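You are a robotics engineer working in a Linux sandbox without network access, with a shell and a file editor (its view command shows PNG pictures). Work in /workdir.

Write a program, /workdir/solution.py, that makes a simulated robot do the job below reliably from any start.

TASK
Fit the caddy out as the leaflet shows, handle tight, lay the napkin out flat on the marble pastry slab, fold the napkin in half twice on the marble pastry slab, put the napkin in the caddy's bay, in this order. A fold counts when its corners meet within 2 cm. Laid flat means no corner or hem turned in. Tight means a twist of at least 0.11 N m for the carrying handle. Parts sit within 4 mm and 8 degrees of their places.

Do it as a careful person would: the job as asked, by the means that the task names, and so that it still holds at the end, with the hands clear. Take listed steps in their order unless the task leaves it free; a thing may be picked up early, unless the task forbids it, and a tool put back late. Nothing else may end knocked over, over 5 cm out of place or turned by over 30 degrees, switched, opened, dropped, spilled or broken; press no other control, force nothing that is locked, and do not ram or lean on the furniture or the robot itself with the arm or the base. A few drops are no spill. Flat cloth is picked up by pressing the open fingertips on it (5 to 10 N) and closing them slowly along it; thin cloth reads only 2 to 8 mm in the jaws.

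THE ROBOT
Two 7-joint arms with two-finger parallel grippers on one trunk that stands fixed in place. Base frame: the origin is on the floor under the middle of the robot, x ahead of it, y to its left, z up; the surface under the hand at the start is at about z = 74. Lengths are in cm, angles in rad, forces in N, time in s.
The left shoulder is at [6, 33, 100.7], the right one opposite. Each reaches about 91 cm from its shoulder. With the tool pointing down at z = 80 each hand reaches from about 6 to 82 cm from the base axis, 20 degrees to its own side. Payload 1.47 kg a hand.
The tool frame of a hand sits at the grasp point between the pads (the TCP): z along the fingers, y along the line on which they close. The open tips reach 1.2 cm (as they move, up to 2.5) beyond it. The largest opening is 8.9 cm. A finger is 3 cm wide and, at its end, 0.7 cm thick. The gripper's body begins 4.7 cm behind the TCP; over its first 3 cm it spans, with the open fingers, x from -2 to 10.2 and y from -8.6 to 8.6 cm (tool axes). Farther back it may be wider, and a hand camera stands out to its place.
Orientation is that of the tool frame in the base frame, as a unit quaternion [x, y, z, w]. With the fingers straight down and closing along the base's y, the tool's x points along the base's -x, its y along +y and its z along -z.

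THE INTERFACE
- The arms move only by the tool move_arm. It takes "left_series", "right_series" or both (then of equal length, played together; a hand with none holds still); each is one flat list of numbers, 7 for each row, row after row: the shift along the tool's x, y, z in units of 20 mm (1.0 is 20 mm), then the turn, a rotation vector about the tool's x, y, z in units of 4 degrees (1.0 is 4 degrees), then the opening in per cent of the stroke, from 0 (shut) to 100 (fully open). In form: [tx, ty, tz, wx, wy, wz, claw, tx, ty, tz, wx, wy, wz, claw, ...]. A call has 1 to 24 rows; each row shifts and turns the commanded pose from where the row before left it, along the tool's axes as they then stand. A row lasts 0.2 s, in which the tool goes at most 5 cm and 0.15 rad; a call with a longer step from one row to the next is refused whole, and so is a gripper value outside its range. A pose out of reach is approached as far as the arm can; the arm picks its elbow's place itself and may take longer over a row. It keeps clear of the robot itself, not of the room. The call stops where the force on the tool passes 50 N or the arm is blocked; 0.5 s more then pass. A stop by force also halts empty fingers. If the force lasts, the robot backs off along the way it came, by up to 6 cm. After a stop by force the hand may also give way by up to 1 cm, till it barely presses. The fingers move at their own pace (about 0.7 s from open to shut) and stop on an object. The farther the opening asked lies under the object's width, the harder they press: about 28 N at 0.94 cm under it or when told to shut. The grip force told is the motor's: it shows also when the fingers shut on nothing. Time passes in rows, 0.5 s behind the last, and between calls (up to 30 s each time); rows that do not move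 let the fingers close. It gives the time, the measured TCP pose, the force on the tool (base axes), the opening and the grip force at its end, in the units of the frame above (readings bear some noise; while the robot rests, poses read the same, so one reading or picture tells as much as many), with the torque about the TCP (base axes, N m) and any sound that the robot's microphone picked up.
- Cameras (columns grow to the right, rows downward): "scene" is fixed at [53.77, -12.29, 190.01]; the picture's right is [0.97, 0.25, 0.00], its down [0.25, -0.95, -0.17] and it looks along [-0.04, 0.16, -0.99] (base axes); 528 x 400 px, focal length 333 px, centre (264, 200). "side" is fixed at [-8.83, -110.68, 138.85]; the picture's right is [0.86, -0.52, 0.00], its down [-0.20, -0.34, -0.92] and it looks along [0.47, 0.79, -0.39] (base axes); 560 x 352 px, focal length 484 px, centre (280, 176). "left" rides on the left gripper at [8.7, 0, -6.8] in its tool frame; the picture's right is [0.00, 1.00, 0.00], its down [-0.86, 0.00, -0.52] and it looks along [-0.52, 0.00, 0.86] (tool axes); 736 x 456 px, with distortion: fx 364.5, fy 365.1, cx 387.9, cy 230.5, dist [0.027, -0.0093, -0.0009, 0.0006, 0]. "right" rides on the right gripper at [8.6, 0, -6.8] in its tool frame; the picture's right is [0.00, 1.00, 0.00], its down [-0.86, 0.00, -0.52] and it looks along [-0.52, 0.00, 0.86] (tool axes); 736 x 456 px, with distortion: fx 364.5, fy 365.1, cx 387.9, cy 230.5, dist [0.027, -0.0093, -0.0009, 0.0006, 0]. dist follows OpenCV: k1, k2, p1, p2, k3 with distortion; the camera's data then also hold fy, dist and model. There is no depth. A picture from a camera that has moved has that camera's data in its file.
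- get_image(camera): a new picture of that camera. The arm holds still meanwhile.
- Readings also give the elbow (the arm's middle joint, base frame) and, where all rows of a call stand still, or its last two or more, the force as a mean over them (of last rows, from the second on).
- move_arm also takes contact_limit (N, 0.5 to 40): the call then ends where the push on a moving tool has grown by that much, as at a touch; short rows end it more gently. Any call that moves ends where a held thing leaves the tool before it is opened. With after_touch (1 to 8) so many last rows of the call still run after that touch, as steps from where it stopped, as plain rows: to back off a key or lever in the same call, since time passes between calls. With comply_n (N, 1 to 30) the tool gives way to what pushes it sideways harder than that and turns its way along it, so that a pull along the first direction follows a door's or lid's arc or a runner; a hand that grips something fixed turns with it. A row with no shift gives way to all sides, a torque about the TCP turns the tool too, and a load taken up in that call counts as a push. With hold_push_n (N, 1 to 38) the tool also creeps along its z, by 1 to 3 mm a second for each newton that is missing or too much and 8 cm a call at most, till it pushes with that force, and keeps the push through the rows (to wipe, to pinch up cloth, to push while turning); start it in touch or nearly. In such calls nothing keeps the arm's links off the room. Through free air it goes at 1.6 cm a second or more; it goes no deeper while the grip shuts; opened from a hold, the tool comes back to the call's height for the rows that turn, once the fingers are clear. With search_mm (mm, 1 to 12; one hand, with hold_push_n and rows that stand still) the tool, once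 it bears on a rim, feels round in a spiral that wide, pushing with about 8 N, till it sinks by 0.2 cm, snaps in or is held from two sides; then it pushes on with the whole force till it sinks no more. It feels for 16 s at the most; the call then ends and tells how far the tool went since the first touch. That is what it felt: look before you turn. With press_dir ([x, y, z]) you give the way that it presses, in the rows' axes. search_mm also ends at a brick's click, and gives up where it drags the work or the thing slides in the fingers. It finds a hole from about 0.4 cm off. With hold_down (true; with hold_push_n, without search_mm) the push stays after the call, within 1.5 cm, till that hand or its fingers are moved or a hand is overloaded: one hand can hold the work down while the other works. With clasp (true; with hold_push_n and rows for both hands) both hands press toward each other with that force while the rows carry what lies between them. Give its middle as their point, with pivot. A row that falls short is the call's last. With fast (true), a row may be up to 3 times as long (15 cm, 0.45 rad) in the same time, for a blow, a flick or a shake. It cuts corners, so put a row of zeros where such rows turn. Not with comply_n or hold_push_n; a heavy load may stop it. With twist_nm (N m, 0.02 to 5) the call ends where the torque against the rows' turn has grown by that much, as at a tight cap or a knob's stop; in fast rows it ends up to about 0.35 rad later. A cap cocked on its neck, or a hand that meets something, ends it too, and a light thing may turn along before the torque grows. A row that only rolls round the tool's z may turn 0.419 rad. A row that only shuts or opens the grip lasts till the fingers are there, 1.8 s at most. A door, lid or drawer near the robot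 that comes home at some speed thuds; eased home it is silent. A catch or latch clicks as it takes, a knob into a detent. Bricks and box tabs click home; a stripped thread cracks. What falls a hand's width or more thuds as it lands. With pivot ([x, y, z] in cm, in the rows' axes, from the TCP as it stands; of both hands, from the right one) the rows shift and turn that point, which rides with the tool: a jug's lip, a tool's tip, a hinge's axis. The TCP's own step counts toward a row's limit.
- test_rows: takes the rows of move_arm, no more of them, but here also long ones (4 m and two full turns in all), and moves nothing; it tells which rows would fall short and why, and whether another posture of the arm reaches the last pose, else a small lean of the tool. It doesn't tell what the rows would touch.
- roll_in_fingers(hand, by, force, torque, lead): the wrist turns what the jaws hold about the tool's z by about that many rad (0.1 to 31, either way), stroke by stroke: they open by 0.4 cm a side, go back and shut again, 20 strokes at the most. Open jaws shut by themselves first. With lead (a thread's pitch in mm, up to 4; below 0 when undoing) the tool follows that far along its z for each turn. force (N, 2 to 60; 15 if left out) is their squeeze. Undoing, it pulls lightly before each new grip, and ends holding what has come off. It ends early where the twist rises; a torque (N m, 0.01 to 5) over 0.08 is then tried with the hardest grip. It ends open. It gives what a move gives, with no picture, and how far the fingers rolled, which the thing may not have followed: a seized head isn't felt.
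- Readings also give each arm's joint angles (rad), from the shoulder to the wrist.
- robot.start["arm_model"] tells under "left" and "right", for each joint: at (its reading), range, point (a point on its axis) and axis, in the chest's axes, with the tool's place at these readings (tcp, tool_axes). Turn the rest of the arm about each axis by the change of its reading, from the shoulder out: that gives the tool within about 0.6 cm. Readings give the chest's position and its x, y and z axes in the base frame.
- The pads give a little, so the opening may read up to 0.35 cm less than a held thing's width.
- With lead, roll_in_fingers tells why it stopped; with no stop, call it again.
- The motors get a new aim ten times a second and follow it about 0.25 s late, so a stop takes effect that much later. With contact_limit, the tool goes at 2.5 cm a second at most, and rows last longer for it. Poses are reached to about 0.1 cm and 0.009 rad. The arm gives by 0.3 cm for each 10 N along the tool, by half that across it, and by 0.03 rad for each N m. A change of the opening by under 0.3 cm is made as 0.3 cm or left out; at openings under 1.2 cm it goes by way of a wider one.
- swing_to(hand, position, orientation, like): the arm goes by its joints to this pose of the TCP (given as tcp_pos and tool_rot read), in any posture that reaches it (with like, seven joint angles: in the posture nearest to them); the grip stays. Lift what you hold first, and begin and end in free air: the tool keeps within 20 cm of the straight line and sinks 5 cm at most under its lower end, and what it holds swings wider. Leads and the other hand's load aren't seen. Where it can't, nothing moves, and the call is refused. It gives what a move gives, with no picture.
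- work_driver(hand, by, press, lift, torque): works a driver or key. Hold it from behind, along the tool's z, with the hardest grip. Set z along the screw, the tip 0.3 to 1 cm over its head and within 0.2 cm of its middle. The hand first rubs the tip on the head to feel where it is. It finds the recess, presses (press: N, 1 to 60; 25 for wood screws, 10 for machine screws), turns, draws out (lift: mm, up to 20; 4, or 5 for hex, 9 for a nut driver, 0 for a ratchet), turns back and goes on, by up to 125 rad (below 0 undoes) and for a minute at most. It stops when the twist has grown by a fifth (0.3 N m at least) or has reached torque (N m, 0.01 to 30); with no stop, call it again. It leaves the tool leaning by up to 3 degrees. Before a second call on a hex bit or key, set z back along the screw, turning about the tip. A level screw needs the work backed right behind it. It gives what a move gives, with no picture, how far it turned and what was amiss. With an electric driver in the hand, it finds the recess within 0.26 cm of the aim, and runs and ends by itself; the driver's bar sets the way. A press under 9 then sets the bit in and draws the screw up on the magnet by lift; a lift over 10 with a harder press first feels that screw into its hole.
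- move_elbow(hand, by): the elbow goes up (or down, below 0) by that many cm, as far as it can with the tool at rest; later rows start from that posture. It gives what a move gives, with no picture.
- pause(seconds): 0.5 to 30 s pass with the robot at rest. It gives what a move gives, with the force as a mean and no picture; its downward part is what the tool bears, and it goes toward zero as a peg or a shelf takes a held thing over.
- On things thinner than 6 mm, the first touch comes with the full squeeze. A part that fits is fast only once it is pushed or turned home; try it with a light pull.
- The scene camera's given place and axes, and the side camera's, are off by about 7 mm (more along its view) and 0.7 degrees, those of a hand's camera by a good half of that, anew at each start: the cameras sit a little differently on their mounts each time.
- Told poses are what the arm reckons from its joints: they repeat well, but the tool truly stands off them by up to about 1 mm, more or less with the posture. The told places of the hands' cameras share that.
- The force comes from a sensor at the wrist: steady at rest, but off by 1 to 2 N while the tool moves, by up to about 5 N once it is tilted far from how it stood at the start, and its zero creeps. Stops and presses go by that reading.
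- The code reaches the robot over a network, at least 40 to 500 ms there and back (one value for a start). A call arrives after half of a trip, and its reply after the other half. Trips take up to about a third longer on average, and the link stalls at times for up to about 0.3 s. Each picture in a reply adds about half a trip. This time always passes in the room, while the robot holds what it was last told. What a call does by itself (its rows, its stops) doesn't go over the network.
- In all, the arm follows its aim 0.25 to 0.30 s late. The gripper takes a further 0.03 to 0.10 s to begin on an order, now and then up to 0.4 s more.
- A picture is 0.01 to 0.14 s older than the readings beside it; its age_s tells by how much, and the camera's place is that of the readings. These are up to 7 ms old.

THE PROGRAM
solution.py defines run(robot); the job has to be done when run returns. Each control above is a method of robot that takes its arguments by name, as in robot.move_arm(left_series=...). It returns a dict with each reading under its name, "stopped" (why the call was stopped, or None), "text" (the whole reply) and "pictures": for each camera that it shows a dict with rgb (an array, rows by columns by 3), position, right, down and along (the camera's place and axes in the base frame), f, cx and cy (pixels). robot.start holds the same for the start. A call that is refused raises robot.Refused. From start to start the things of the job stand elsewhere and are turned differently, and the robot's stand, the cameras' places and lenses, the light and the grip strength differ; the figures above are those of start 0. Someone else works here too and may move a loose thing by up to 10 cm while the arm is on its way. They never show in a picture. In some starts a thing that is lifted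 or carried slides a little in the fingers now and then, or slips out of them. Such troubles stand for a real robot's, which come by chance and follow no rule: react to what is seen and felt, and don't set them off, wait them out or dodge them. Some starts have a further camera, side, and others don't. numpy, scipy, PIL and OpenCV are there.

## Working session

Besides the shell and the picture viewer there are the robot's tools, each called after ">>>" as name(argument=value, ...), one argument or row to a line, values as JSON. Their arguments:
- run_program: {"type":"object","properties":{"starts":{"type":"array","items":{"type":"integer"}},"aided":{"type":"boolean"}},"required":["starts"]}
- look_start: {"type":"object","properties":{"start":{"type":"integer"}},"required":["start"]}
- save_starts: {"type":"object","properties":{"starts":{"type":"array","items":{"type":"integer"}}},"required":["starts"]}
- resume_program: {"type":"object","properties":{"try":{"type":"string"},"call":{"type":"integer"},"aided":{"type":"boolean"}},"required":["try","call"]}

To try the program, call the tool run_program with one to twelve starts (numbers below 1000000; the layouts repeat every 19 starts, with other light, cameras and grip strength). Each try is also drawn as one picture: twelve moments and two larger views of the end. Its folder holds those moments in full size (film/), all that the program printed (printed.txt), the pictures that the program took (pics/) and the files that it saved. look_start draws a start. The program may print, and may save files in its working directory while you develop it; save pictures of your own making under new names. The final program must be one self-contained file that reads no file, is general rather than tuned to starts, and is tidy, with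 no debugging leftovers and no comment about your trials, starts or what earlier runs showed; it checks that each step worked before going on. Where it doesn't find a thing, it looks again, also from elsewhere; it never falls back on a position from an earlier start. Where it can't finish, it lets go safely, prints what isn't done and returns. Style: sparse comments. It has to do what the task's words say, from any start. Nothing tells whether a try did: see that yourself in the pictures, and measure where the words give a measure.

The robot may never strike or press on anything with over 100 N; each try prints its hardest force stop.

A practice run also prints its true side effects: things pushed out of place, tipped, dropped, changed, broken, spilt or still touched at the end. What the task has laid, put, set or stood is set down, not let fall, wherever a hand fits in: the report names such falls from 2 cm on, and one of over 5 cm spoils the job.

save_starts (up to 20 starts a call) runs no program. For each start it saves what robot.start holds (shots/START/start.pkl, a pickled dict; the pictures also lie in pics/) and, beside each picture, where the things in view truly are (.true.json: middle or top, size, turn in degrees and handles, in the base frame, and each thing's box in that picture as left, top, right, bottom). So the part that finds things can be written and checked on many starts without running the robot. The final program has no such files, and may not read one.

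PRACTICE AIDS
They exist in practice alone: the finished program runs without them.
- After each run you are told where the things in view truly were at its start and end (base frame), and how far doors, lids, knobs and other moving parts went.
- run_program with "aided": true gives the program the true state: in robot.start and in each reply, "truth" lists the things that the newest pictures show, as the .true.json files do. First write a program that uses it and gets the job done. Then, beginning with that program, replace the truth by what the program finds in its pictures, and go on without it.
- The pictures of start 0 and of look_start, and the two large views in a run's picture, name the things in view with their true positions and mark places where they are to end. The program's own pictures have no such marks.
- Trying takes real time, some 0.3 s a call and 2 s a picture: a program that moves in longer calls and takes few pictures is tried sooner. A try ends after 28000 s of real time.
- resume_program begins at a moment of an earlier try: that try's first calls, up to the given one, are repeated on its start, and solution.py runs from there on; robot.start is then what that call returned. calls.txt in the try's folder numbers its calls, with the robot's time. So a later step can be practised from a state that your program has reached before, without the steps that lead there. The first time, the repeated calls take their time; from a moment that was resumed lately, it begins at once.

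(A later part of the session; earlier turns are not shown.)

```bash
cd /workdir && cat src/cloth_see.py src/cloth_do.py
```

```text
# ---------------------------------------------------------------- seeing the napkin

SIDE = 33.0
PITCH = SIDE / 8
STRIPE = 0.75
CHECK = PITCH - STRIPE


def disc(radius):
    size = 2 * int(round(radius)) + 1
    return cv2.getStructuringElement(cv2.MORPH_ELLIPSE, (size, size))


def largest(mask):
    labels, _ = ndimage.label(mask)
    return ndimage.binary_fill_holes(labels == 1 + np.argmax(np.bincount(labels.ravel())[1:]))


class Hem:
    """A straight stretch of the napkin's own edge, with the cloth on its left."""

    def __init__(self, start, end):
        self.ends, self.length, self.way = np.array([start, end]), norm(end - start), unit(end - start)
        self.inward = across(self.way)
        self.checks, self.corner = [], [0.0, 0.0]


class Cloth:
    """The napkin as pictures from above show it: outline, whole checks and hems."""

    def __init__(self, views, centre, z, slab):
        self.grid = grid = Grid(centre, 42, 0.125, z)
        self.rgb, self.seen = np.zeros(grid.shape + (3,), np.uint8), np.zeros(grid.shape, bool)
        for view in views:
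            seen = view.sees(grid.points)
            self.rgb[seen], self.seen = view.sample(view.rgb, grid.points)[seen], self.seen | seen
        self.tone = greenness(self.rgb)
        sure = self.seen & (self.tone > 0.25)
        if sure.sum() * grid.step ** 2 < 30:
            raise Failed("the napkin is not in view")
        green = (self.seen & (self.tone > 0.33 * np.median(self.tone[sure]))).astype(np.uint8)
        green = cv2.morphologyEx(green, cv2.MORPH_OPEN, disc(1))
        self.mask = self._with_border(largest(cv2.morphologyEx(green, cv2.MORPH_CLOSE, disc(1.1 / grid.step))), slab)
        self.green = (green > 0) & self.mask
        self.area = self.mask.sum() * grid.step ** 2
        self.centre = grid.xy[self.mask].mean(0)
        self.cut = grid.xy[ndimage.binary_dilation(self.mask, iterations=8) & ~self.seen]
        contour = max(cv2.findContours(self.mask.astype(np.uint8), cv2.RETR_EXTERNAL,
                                       cv2.CHAIN_APPROX_NONE)[0], key=len)
        self.outline = grid.place(contour[:, 0, ::-1])
        if cv2.contourArea(self.outline.astype(np.float32), oriented=True) < 0:
            self.outline = self.outline[::-1]
        self.checks = self._whole_checks()
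        self.hems = self._hems()

    def _with_border(self, mask, slab):
        """Adds the pale stripes along the edge, which are yellower than the marble beside them."""
        logs = np.log(cv2.GaussianBlur(self.rgb.astype(np.float32), (0, 0), 1.0) + 4)
        tint, away = logs[..., 1] - logs[..., 2], ndimage.distance_transform_edt(~mask) * self.grid.step
        marble = self.seen & (slab.margin(self.grid.xy) > 0.5)
        ring = (marble & (away > 1.3) & (away < 3)).astype(np.float32)
        beside = cv2.GaussianBlur(tint * ring, (0, 0), 12) / (cv2.GaussianBlur(ring, (0, 0), 12) + 1e-6)
        pale = marble & (away < 1.1) & (tint > beside + 0.065)
        return largest(mask | cv2.morphologyEx((mask | pale).astype(np.uint8), cv2.MORPH_OPEN, disc(2)))

    @cached_property
    def shape(self):
        """The rectangle that fits the outline best."""
        centre, size, angle = cv2.minAreaRect(self.outline.astype(np.float32))
        rect = Rect(centre, math.radians(angle), size)
        for _ in range(3):
            local = rect.local(self.outline)
            axis = np.argmin(rect.size / 2 - abs(local), 1)
            sides = [local[(axis == i) & (sign * local[:, i] > 0)] for i in (0, 1) for sign in (-1, 1)]
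            if min(map(len, sides)) < 10:
                break
            spread = np.concatenate([(side - side.mean(0)) @ (1, 1j) * (1j if i < 2 else 1) for i, side in enumerate(sides)])
            low, high = np.reshape([np.median(side[:, i // 2]) for i, side in enumerate(sides)], (2, 2)).T
            rect = Rect(rect.world((low + high) / 2), rect.angle + np.angle((spread ** 2).sum()) / 2, high - low)
        return rect

    @cached_property
    def flaws(self):
        """How far the outline strays from its rectangle, and how far it stays from that one's corners."""
        return (float(abs(self.shape.margin(self.outline)).max()),
                float(np.linalg.norm(self.outline[:, None] - self.shape.corners(), axis=-1).min(0).max()))

    @cached_property
    def sides(self):
        """The distances between the outline's corners."""
        local = self.shape.local(self.outline)
        corners = local[np.argmax(local @ np.array([(-1, 1, 1, -1), (-1, -1, 1, 1)]), 0)]
        return np.linalg.norm(corners - np.roll(corners, 1, 0), axis=1)

    def bite(self, point, reach=3.7):
        """The middle of the cloth that lies near a point of the outline."""
        cloth = self.grid.xy[self.mask]
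        return cloth[np.linalg.norm(cloth - point, axis=1) < reach].mean(0)

    def covers(self, xy):
        return self.grid.read(self.mask, xy) > 0.5

    def _whole_checks(self):
        checks = []
        labels, _ = ndimage.label(self.green)
        for index, box in enumerate(ndimage.find_objects(labels), 1):
            xy = self.grid.xy[box][labels[box] == index]
            area = len(xy) * self.grid.step ** 2
            if not 0.72 * CHECK ** 2 < area < 1.3 * CHECK ** 2:
                continue
            centre = xy.mean(0)
            angle = (np.angle(np.sum(((xy - centre) @ [1, 1j]) ** 4)) + np.pi) / 4
            local = (xy - centre) @ np.array([ray(angle), across(ray(angle))]).T
            sides = np.ptp(local, axis=0)
            if area > 0.86 * sides.prod() and np.all(abs(sides - CHECK) < 0.65):
                checks.append((centre, angle))
        return checks

    def _hems(self):
        hems = []
        probe = np.array([(out, side) for out in (1.5, 2.2, 2.9) for side in (-1.1, 0, 1.1)])
        for (centre, angle), quarter in itertools.product(self.checks, range(4)):
            out = ray(angle + quarter * np.pi / 2)
            edge = centre + out * CHECK / 2
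            beyond = edge + probe @ np.array([out, across(out)])
            if self.covers(beyond).any() or self.grid.read(self.seen, beyond).min() < 0.5:
                continue
            found = Hem(*self._follow(self.outline[np.argmin(np.linalg.norm(self.outline - edge, axis=1))], across(out)))
            if abs(found.way @ out) > 0.13 or not -0.5 < (edge - found.ends[0]) @ found.inward < STRIPE + 0.5:
                continue
            for hem in hems:
                if np.linalg.norm(hem.ends - found.ends, axis=1).max() < 2.5:
                    break
            else:
                hems.append(hem := found)
            hem.checks.append(centre)
        for hem, other, end in itertools.product(hems, hems, (0, 1)):
            if abs(other.way @ hem.way) < 0.25 and norm(other.ends[1 - end] - hem.ends[end]) < 2.6:
                reach = (other.ends[0] - hem.ends[0]) @ other.inward / (hem.way @ other.inward)
                gap = np.linalg.norm(self.outline - hem.ends[0] - reach * hem.way, axis=1).min()
                hem.corner[end] = 1.0 if gap < 0.55 else 0.5
        return [hem for hem in hems if len(hem.checks) > 1 or any(hem.corner)]

    def tips(self):
        """Jutting points of the outline as (likeness to a true corner, place, way out), best first."""
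        steps = np.linalg.norm(np.diff(self.outline, axis=0, append=self.outline[:1]), axis=1)
        run = np.cumsum(steps) - steps

        def outline_at(offset):
            return np.stack([np.interp(run + offset, run, xy, period=steps.sum()) for xy in self.outline.T], -1)

        arms = [(outline_at(5.0 * side) - outline_at(0.5 * side)) @ [1, 1j] for side in (-1, 1)]
        bend = np.angle(-arms[1] / arms[0])
        slope = np.gradient(cv2.GaussianBlur(self.tone, (0, 0), 1.0))
        slope = (slope[0] + 1j * slope[1]) * ndimage.binary_erosion(self.mask, iterations=6)
        weave = slope ** 4 / (abs(slope) ** 2 + 1e-9)
        tips = []
        for i in np.flatnonzero((bend > 0.6) & (bend == ndimage.maximum_filter1d(bend, 41, mode="wrap"))):
            out = np.angle(-sum(arm[i] / abs(arm[i]) for arm in arms))
            near = np.linalg.norm(self.grid.xy - self.outline[i], axis=-1) < 8.0
            grain = weave[near].sum() / (abs(weave[near]).sum() + 1e-9)
            square = np.mean([np.real(grain * np.conj(arm[i] / abs(arm[i])) ** 4) for arm in arms])
            tips.append((square - 0.6 * abs(bend[i] - np.pi / 2), self.outline[i], ray(out)))
        return sorted(tips, key=lambda tip: -tip[0])

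    def vertices(self, tips):
        """The corners of the outline's hull as (likeness to a true corner, place)."""
        hull = cv2.approxPolyDP(cv2.convexHull(self.outline.astype(np.float32)), 1.0, True)[:, 0].astype(float)
        corners = [(hem.corner[end], hem.ends[end]) for hem in self.hems for end in (0, 1)]
        corners += [(0.5 * max(likeness, 0) + 0.5 * ramp(norm(place - self.centre), 16, 22), place) for likeness, place, _ in tips]
        return [(max([likeness for likeness, place in corners if norm(place - vertex) < 2.5], default=0), vertex) for vertex in hull]

    def _follow(self, point, way):
        """The ends of the straight run of the outline through a point."""
        count = len(self.outline)
        middle = int(np.argmin(np.linalg.norm(self.outline - point, axis=1)))
        ring = np.roll(self.outline, count // 2 - middle, axis=0)
        for tolerance in (0.7, 0.9, 1.0):
            off = np.flatnonzero(abs((ring - point) @ across(way)) > tolerance)
            first = off[off < count // 2].max(initial=-1) + 1
            run = ring[first:off[off > count // 2].min(initial=count)]
            along = (run - point) @ way
            core = run[(along > along.min() + 0.8) & (along < along.max() - 0.8)]
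            if len(core) > 20:
                point, fitted = core.mean(0), np.linalg.svd(core - core.mean(0), full_matrices=False)[2][0]
                way = fitted * np.sign(fitted @ way)
        along, off = (run - point) @ way, (run - point) @ across(way)
        ends = []
        for limit, sign in ((along.min(), 1), (along.max(), -1)):
            near = abs(along - limit - 2.0 * sign) < 1.0
            ends.append(point + limit * way + (np.median(off[near]) if near.any() else 0) * across(way))
        return ends
# ---------------------------------------------------------------- handling the napkin

PINCH, LOOSE = 45.0, 25.0
GATHER, INSET = PINCH / 100 * STROKE / 2, FINGER + 0.5
RIDGE_LEANS = np.linspace(-0.36, 0.36, 7)


class Lay:
    """A way to take the napkin up and draw it out again.

    Places are given in the frame of the hold: from the middle between the fingers, x the way of the draw.
    `follow` lists pairs of places of which the next step will need one.
    """

    def __init__(self, kind, frame, span, outline, follow=(), lead=5.0):
        self.kind, self.frame, self.outline, self.follow = kind, frame, np.array(outline, float), follow
        self.points = np.array([(0, span / 2), (0, -span / 2)] if span else [(0, 0)], float)
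        self.ridge = np.pi / 2 if span else 0.0
        self.hang = np.linalg.norm(self.outline[:, None] - self.points, axis=-1).min(1).max()
        if span > 10:
            self.hang = -self.outline[:, 0].min()
        self.run, self.top = self.hang + lead, self.hang + lead / 2 - 0.5


def between(first, second):
    """The frame of a hold at two places, with the first on its left."""
    return Rect((first + second) / 2, bearing(first - second) - np.pi / 2)


def sheet(width, length):
    return [(GATHER, width / 2), (GATHER, -width / 2), (GATHER - length, -width / 2), (GATHER - length, width / 2)]


def by_tip(place, out):
    end = 2.5 - SIDE * math.sqrt(2)
    follow = [[(0, 0), (end + 13, -9)], [(end + 13, 9), (0, 0)]]
    return Lay("tip", Rect(place, bearing(out)), 0, [(2.5, 0), (end + 13, 12), (end, 0), (end + 13, -12)], follow)


def by_chord(first, second, corners):
    """Holding two places far apart on the outline, with the cloth to the right of the way from first to second."""
    span, side = norm(first - second), 1 if corners[0] > corners[1] else -1
    tip = np.array([0, side * (span / 2 + 2.5)])
    hem, other = np.array([(-0.89, -0.45 * side), (0.45, -0.89 * side)])
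    far, beside = tip + SIDE * hem, tip + SIDE * (hem + other)
    return Lay("chord", between(first, second), span, [tip + (GATHER, 0), far, beside, (GATHER, 0) - tip],
               [[beside - 2 * (hem + other), far - 2 * (hem - other)][::side]])


def by_hem(hem):
    span = min(hem.length, SIDE) - 2 * INSET
    frame = Rect(hem.ends.mean(0) + (GATHER - 0.3) * hem.inward, bearing(-hem.inward))
    if hem.length > SIDE - 3.5:
        middle, reach = GATHER - SIDE / 2, SIDE / 2 - INSET
        follow = [[(middle, reach), (middle, -reach)], [(middle + reach, 0), (middle - reach, 0)]]
        return Lay("hem", frame, span, sheet(SIDE, SIDE), follow + [ends[::-1] for ends in follow])
    side = 1 if hem.corner[1] > hem.corner[0] else -1
    near = side * (span / 2 + INSET)
    beside = [(GATHER - INSET, near - side * GATHER), (GATHER - SIDE + INSET, near - side * GATHER)]
    return Lay("part", frame, span, np.add(sheet(SIDE, SIDE), (0, near - side * SIDE / 2)), [beside[::side]])


def by_middle(shape, quarter):
    """Taking a flat shape up along its middle line, so that it is drawn out folded in half."""
    length, width = np.roll(shape.size, quarter)
    ends = [(GATHER - INSET, 0), (GATHER - length / 2 + INSET, 0)]
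    return Lay("fold", Rect(shape.centre, shape.angle + quarter * np.pi / 2), width - 2 * INSET,
               sheet(width, length / 2), [ends, ends[::-1]] if width > 0.75 * SIDE else [])


def by_spine(shape, quarter):
    length, width = np.roll(shape.size, quarter)
    angle = shape.angle + quarter * np.pi / 2
    return Lay("stow", Rect(shape.centre + (length / 2 - GATHER + 0.3) * ray(angle), angle), width - 2 * INSET,
               sheet(width, length), lead=3.0)


def ways_to_spread(cloth):
    """Holds that may open the napkin further, each with its worth."""
    for hem in cloth.hems:
        if hem.length > SIDE - 3.5:
            yield 20 + 3 * sum(hem.corner), by_hem(hem)
        elif hem.length > 14:
            yield 0.55 * hem.length - 1 + 3 * sum(hem.corner), by_hem(hem)
    tips = cloth.tips()
    for likeness, place, out in tips:
        yield 5 * likeness + 0.3 * (norm(place - cloth.centre) - 20), by_tip(cloth.bite(place, 4.5), out)
    for (likeness0, first), (likeness1, second) in itertools.permutations(cloth.vertices(tips), 2):
        span, beyond = norm(first - second), between(first, second).local(cloth.outline)[:, 0].max()
        if 22 < span < 41 and beyond < 7:
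            corners = likeness0, likeness1
            yield (9 + 3 * max(corners) + min(corners) - 0.4 * abs(span - 35) - 0.5 * beyond,
                   by_chord(cloth.bite(first), cloth.bite(second), corners))


class Napkin:
    """Lays the napkin out, folds it and stows it, always by drawing it out from the pinching hands."""

    def __init__(self, rig, room, slab, caddy):
        self.rig, self.room, self.slab, self.caddy = rig, room, slab, caddy
        self.table = Rect(slab.centre + (4, 4), slab.angle, slab.size + 8)
        self.centre, self.drawn = slab.centre + (10, 0), 0.0
        self.chance = np.random.default_rng(0)

    def floor(self, xy):
        return self.rig.table + (CADDY_TOP - BAY_DEPTH) * (self.caddy.margin(xy) > 0)

    def look(self):
        rig, slab = self.rig, self.slab
        self.room.reach("left", rig.parked("left"), 100)
        for spot in (self.centre, slab.centre, self.caddy.centre, slab.centre + (20, 0), slab.centre + (20, 30)):
            views, aim, cloth = [], spot, None
            while len(views) < 3 and (cloth is None or len(cloth.cut)):
                out = ray(rig.outward("right", aim))
                views.append(self.room.view("right", aim + 4 * out, 52, -4 * out))
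                try:
                    cloth = Cloth(views, spot, self.floor(spot) + 0.2, slab)
                except Failed:
                    break
                spot = self.centre = cloth.centre
                aim = (spot + cloth.cut.mean(0)) / 2 if len(cloth.cut) else spot
            if cloth:
                return cloth
        raise Failed("the napkin was not found")

    def grips(self, lay, hold, frame, z):
        """Fingertips, heading and wrist angle of each hand when the hold stands at `frame`."""
        grips = {}
        for hand, (point, side) in hold.items():
            before, tips = lay.frame.world(point), at(frame.world(point), z)
            start, spin = lay.frame.angle + lay.ridge + side, wrap(frame.angle - lay.frame.angle)
            outward = self.rig.outward(hand, before)
            wrist = wrap(start - outward) + spin - wrap(self.rig.outward(hand, tips) - outward)
            grips[hand] = tips, start + spin, wrist
        return grips

    def posture(self, lay, hold, frame, height=0.0, back=0.0):
        """The room left and the hands' axes; `back` leans the fingers toward the napkin's far end."""
        def leans(hand, tips, heading):
            ways = np.outer(RIDGE_LEANS, ray(heading)) - back * ray(frame.angle)
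            if height:
                ways = np.concatenate([ways, np.outer(np.arange(0.2, 1.3, 0.2), ray(self.rig.outward(hand, tips)))])
            return np.stack([np.linalg.norm(ways, axis=1), np.arctan2(ways[:, 1], ways[:, 0])], 1)

        return self.room.postures(self.grips(lay, hold, frame, self.floor(frame.centre) + height), leans,
                                  finger_shape(2 * GATHER if frame is lay.frame else 1.5))

    def holds(self, lay):
        """The ways to share out the pinches among the hands."""
        holds = [dict(zip(hands, zip(lay.points, sides))) for hands in itertools.permutations(HANDS, len(lay.points))
                 for sides in itertools.product((0, np.pi), repeat=len(hands))]
        holds = [(self.posture(lay, hold, lay.frame)[0], hold) for hold in holds]
        return sorted([hold for hold in holds if hold[0] > 0], key=lambda hold: -hold[0])

    def ease(self, left, right):
        """How well the hands can take hold at two places."""
        lay = Lay("", between(left, right), norm(left - right), [(0, 0)])
        hands = HANDS[::1 if math.cos(lay.frame.angle + 0.5) > 0 else -1]
        skew = abs(math.sin(lay.frame.angle + 0.5))
        return max(self.posture(lay, dict(zip(hands, zip(lay.points, sides))), lay.frame)[0]
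                   for sides in ((0, np.pi), (np.pi, np.pi), (0, 0))) - skew ** 2

    def on_slab(self, lay, prospect=None):
        """Places on the slab to draw to, each with its merit."""
        area, least = (self.slab, 1.2) if lay.kind in ("hem", "fold") else (self.table, 0.0)
        middle = (lay.outline.min(0) + lay.outline.max(0)) / 2
        rim = np.concatenate(np.linspace(lay.outline, np.roll(lay.outline, 1, 0), 4, False))
        passed = np.concatenate([rim, rim - (lay.run - lay.hang - 2.5, 0)])
        places, goals = self.slab.centre + lattice(*[np.arange(-14, 14.1, 1.0)] * 2), []
        for angle in self.slab.angle + np.radians(np.arange(0, 360, 15)):
            turned, spin = Rect((0, 0), angle), abs(wrap(angle - lay.frame.angle))
            centres = places - turned.world(middle)
            swept = at(centres[:, None] + turned.world(passed), self.rig.table)
            room = np.min([area.margin(centres[:, None] + turned.world(lay.outline)).min(1) - least,
                           self.table.margin(centres[:, None] + turned.world(lay.points - (lay.run, 0))).min(1) - 2,
                           self.room.distance(swept).min(1) - 0.1, -self.caddy.margin(swept).max(1) - 1.5], 0)
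            merit = (1.2 * np.sqrt(np.clip(room, 0, 3.5)) - 0.2 * spin
                     - 0.04 * np.linalg.norm(places - self.rig.shoulder["left"][:2], axis=1))
            merit[room < 0], ease = -np.inf, None
            for _ in range(4 * (spin < 2.2 or len(lay.points) == 1)):
                best = np.argmax(merit)
                if merit[best] > -np.inf:
                    goal = Rect(centres[best], angle)
                    if prospect is None:
                        ease = max([self.ease(*goal.world(ends)) for ends in lay.follow] or [AMPLE])
                    elif ease is None:
                        ease = prospect(Rect(places[best], angle, np.ptp(lay.outline, axis=0)))
                    goals.append((merit[best] + max(ease, -5), goal))
                merit[np.linalg.norm(places - places[best], axis=1) < 3.5] = -np.inf
        return goals

    def in_bay(self, lay):
        goals = []
        for quarter, ahead, aside in itertools.product(range(4), (0, -1, 1), (0, -1.2, 1.2)):
            angle = self.caddy.angle + (quarter - 1) * np.pi / 2
            goal = Rect(self.caddy.world(BAY_CENTRE) + Rect((0, 0), angle).world((ahead, aside) - lay.outline.mean(0)), angle)
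            hanging = at(goal.world(np.linspace(lay.outline[0], lay.outline[1], 9) * (0, 1) - (lay.run, 0)), self.rig.table + 3)
            free = self.room.distance(hanging, [name for name in self.room.boxes if "caddy" in name]).min()
            if free > 0.5:
                goals.append((-0.5 * abs(ahead) - 0.5 * abs(aside) - 0.2 * abs(wrap(angle - lay.frame.angle)), goal))
        return goals

    def route(self, lay, hold, goal, back, least=-np.inf):
        """The room left on the way, and the stations of the pinch, of the lift and of the draw."""
        start = Rect(goal.world((-lay.run, 0)), goal.angle)
        ends = []
        for frame, height, lean in ((goal, 0, back), (start, lay.top, 0), (lay.frame, 0, 0)):
            ends.insert(0, self.posture(lay, hold, frame, height, lean))
            if ends[0][0] <= least:
                return ends[0][0], None
        source, floor = self.floor(lay.frame.centre), self.floor(goal.centre)
        over = max(source, floor) > self.rig.table
        cruise = floor + lay.top + 4 * over
        spin, shift = wrap(goal.angle - lay.frame.angle), start.centre - lay.frame.centre
        path = [(Rect(lay.frame.centre + ramp(t, 0.4 * over, 1) * shift, lay.frame.angle + ramp(t, 0.33, 1) * spin),
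                 source + (cruise - source) * ramp(t, 0, 0.6 - 0.2 * over), t) for t in np.linspace(0, 1, 13 + 4 * over)]
        lifted = len(path)
        end = getattr(lay, "end", 0.8)
        slope = np.array([(0, end), (3, end + 1), (2 * lay.hang - lay.run + 1, lay.hang + 2 - (lay.run - lay.hang)), (lay.run, lay.top)])
        path += [(Rect(goal.world((-run, 0)), goal.angle), floor + np.interp(run, *slope.T), 2 - run / lay.run)
                 for run in np.linspace(lay.run, 0, math.ceil(lay.run / 2) + 1)]
        stations, score = [{} for _ in path], min(end[0] for end in ends)
        for hand in hold:
            swings = np.array([split(end[1][hand])[0] for end in ends])
            for station, (frame, z, share) in zip(stations, path):
                tips, heading, _ = self.grips(lay, hold, frame, z)[hand]
                axes = turn([np.interp(share, (0, 1, 2), column) for column in swings.T]) @ tool(heading)
                station[hand] = tips - TIP * axes[:, 2], axes
            positions, axes = (np.array(column) for column in zip(*[station[hand] for station in stations]))
            score = min(score, self.room.margins(hand, positions, axes, finger_shape(0)).min() + 0.5)
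        return score, (stations[0], stations[1:lifted], stations[lifted:])

    def choose(self, options, goals):
        """The best of the (worth, lay) options that can be done, as (merit, lay, goal, stations)."""
        best = (-np.inf,)
        for worth, lay in sorted(options, key=lambda option: -option[0]):
            holds = self.holds(lay) if worth + 3 * AMPLE > best[0] else []
            for merit, goal in sorted(goals(lay) if holds else [], key=lambda goal: -goal[0]):
                for (bound, hold), (back, bonus) in itertools.product(holds, BACKS):
                    least = max((best[0] - worth - merit - bonus) / 2, 0)
                    if bound > least:
                        score, stations = self.route(lay, hold, goal, back, least)
                        if score > least:
                            best = worth + merit + bonus + 2 * score, lay, goal, stations
        return best

    def pinch(self, station):
        rig = self.rig
        for hand in ("right", "left"):
            position, axes = station.get(hand, rig.parked(hand))
            self.room.reach(hand, (position + 3 * UP, axes), PINCH)
        rig.move([{hand: (position + 0.4 * UP, axes, PINCH) for hand, (position, axes) in station.items()}],
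                 step=1.0, contact_limit=4)
        for grips in ([PINCH] * 4, [*np.linspace(PINCH, 0, 7), 0, 0]):
            rig.play({hand: [[0] * 6 + [grip] for grip in grips] for hand in station}, hold_push_n=7)
        log(rig, 'pinch', *[x for hand in station for x in (hand, rig.pose(hand)[0] - station[hand][0], rig.width(hand), rig.force(hand))])

    def gripping(self):
        return [hand for hand in HANDS if self.rig.grip[hand] < 5 and self.rig.width(hand) > 0.08]

    def let_go(self, station, goal):
        """Opens the fingers and draws them off forward, so that the pinched edge falls flat."""
        def moved(ahead, up, grip):
            return {hand: (position + at(ahead * ray(goal.angle), up), axes, grip) for hand, (position, axes) in station.items()}

        self.rig.move([moved(0, 1.2, 0), moved(0, 1.2, LOOSE) | {"rows": 3}, moved(1.5, 5.2, LOOSE)], step=2)

    def nearest(self, stations):
        return int(np.argmin([sum(norm(pose[0] - self.rig.pose(hand)[0]) for hand, pose in station.items())
                              for station in stations]))

    def glide(self, stations):
        """Moves on through the stations, also after a slip."""
        try:
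            self.rig.move(stations)
        except Slipped:
            self.glide(stations[self.nearest(stations):])

    def draw(self, lay, goal, stations):
        """Pinches the napkin, lifts it and draws it out; tells whether it was held all the way."""
        rig, (taken, lift, lower) = self.rig, stations
        self.pinch(taken)
        if len(self.gripping()) < len(taken):
            return False
        try:
            rig.move(lift)
            rig.call("pause", seconds=1.0)
        except Slipped:
            pass
        log(rig, 'hang', [rig.width(h) for h in taken])
        if len(self.gripping()) < len(taken) and lay.kind == "stow":
            self.glide(lift[self.nearest(lift)::-1])
            return False
        self.glide(lift[self.nearest(lift):] + lower)
        self.centre, self.drawn = goal.world(lay.outline.mean(0)), goal.angle
        held = len(self.gripping()) == len(taken)
        log(rig, 'laid', [rig.width(h) for h in taken], [norm(split(rig.pose(h)[1])[0]) for h in taken])
        self.let_go(lower[-1], goal)
        return held

    def put_down(self):
        """Lowers what is still held until the fingers bear, and opens them."""
        rig = self.rig
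        if self.gripping():
            rig.move([{hand: (at(rig.pose(hand)[0], self.floor(rig.pose(hand)[0]) + TIP + 1.5),) for hand in self.gripping()}],
                     step=0.5, contact_limit=4)
        shut = [hand for hand in HANDS if rig.grip[hand] < 5]
        if shut:
            rig.move([{hand: (None, None, PINCH) for hand in shut} | {"rows": 3},
                      {hand: (rig.pose(hand)[0] + 5 * UP,) for hand in shut}])

    def attempt(self, options, goals):
        t = time.process_time()
        plan = self.choose(options, goals)[1:]
        if plan: log(self.rig, 'LAY', plan[0].kind, plan[0].frame.centre, round(np.degrees(plan[0].frame.angle)), 2 * plan[0].points[0, 1], list(plan[2][0]), 'to', plan[1].centre - self.slab.centre, round(np.degrees(plan[1].angle)), 'cpu', time.process_time() - t)
        else: log(self.rig, 'NO PLAN', [(w, l.kind) for w, l in options])
        try:
            return bool(plan) and self.draw(*plan)
        except Halted as halt:
            log(self.rig, 'HALT', halt)
            return False
        finally:
            self.put_down()

    def on_marble(self, cloth):
        return self.slab.margin(cloth.outline).min() > 0.3 and not len(cloth.cut)

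    def spread(self):
        """Draws the napkin out again and again until it lies flat."""
        widest, idle = 0, 0
        for count in range(TRIES):
            cloth = self.look()
            if self.on_marble(cloth) and cloth.sides.min() > SIDE - 1.6 and max(cloth.flaws) < 1.3:
                return cloth
            widest, idle = max(widest, cloth.area), 0 if cloth.area > widest + 30 else idle + 1
            self.attempt([(worth + min(idle, 5) * self.chance.normal(), lay) for worth, lay in ways_to_spread(cloth)], self.on_slab)
        raise Failed("the napkin could not be laid flat")

    def stowing(self, shape):
        """How well the folded napkin could be stowed from this place."""
        return 0.5 * self.choose([(0, by_spine(shape, 0))], self.in_bay)[0]

    def fold(self, cloth, second):
        long_way = int(np.argmax(cloth.shape.size))
        options = [(0, by_middle(cloth.shape, quarter)) for quarter in range(4) if not second or quarter % 2 == long_way]
        return self.attempt(options, lambda lay: self.on_slab(lay, self.stowing if second else None))

    def stow(self, cloth):
        quarter = int(np.argmin(abs(wrap(cloth.shape.angle + np.pi / 2 * np.arange(4) - self.drawn))))
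        return self.attempt([(0, by_spine(cloth.shape, quarter))], self.in_bay)


TRIES = 9
BACKS = [(0.0, 0.0)]
```

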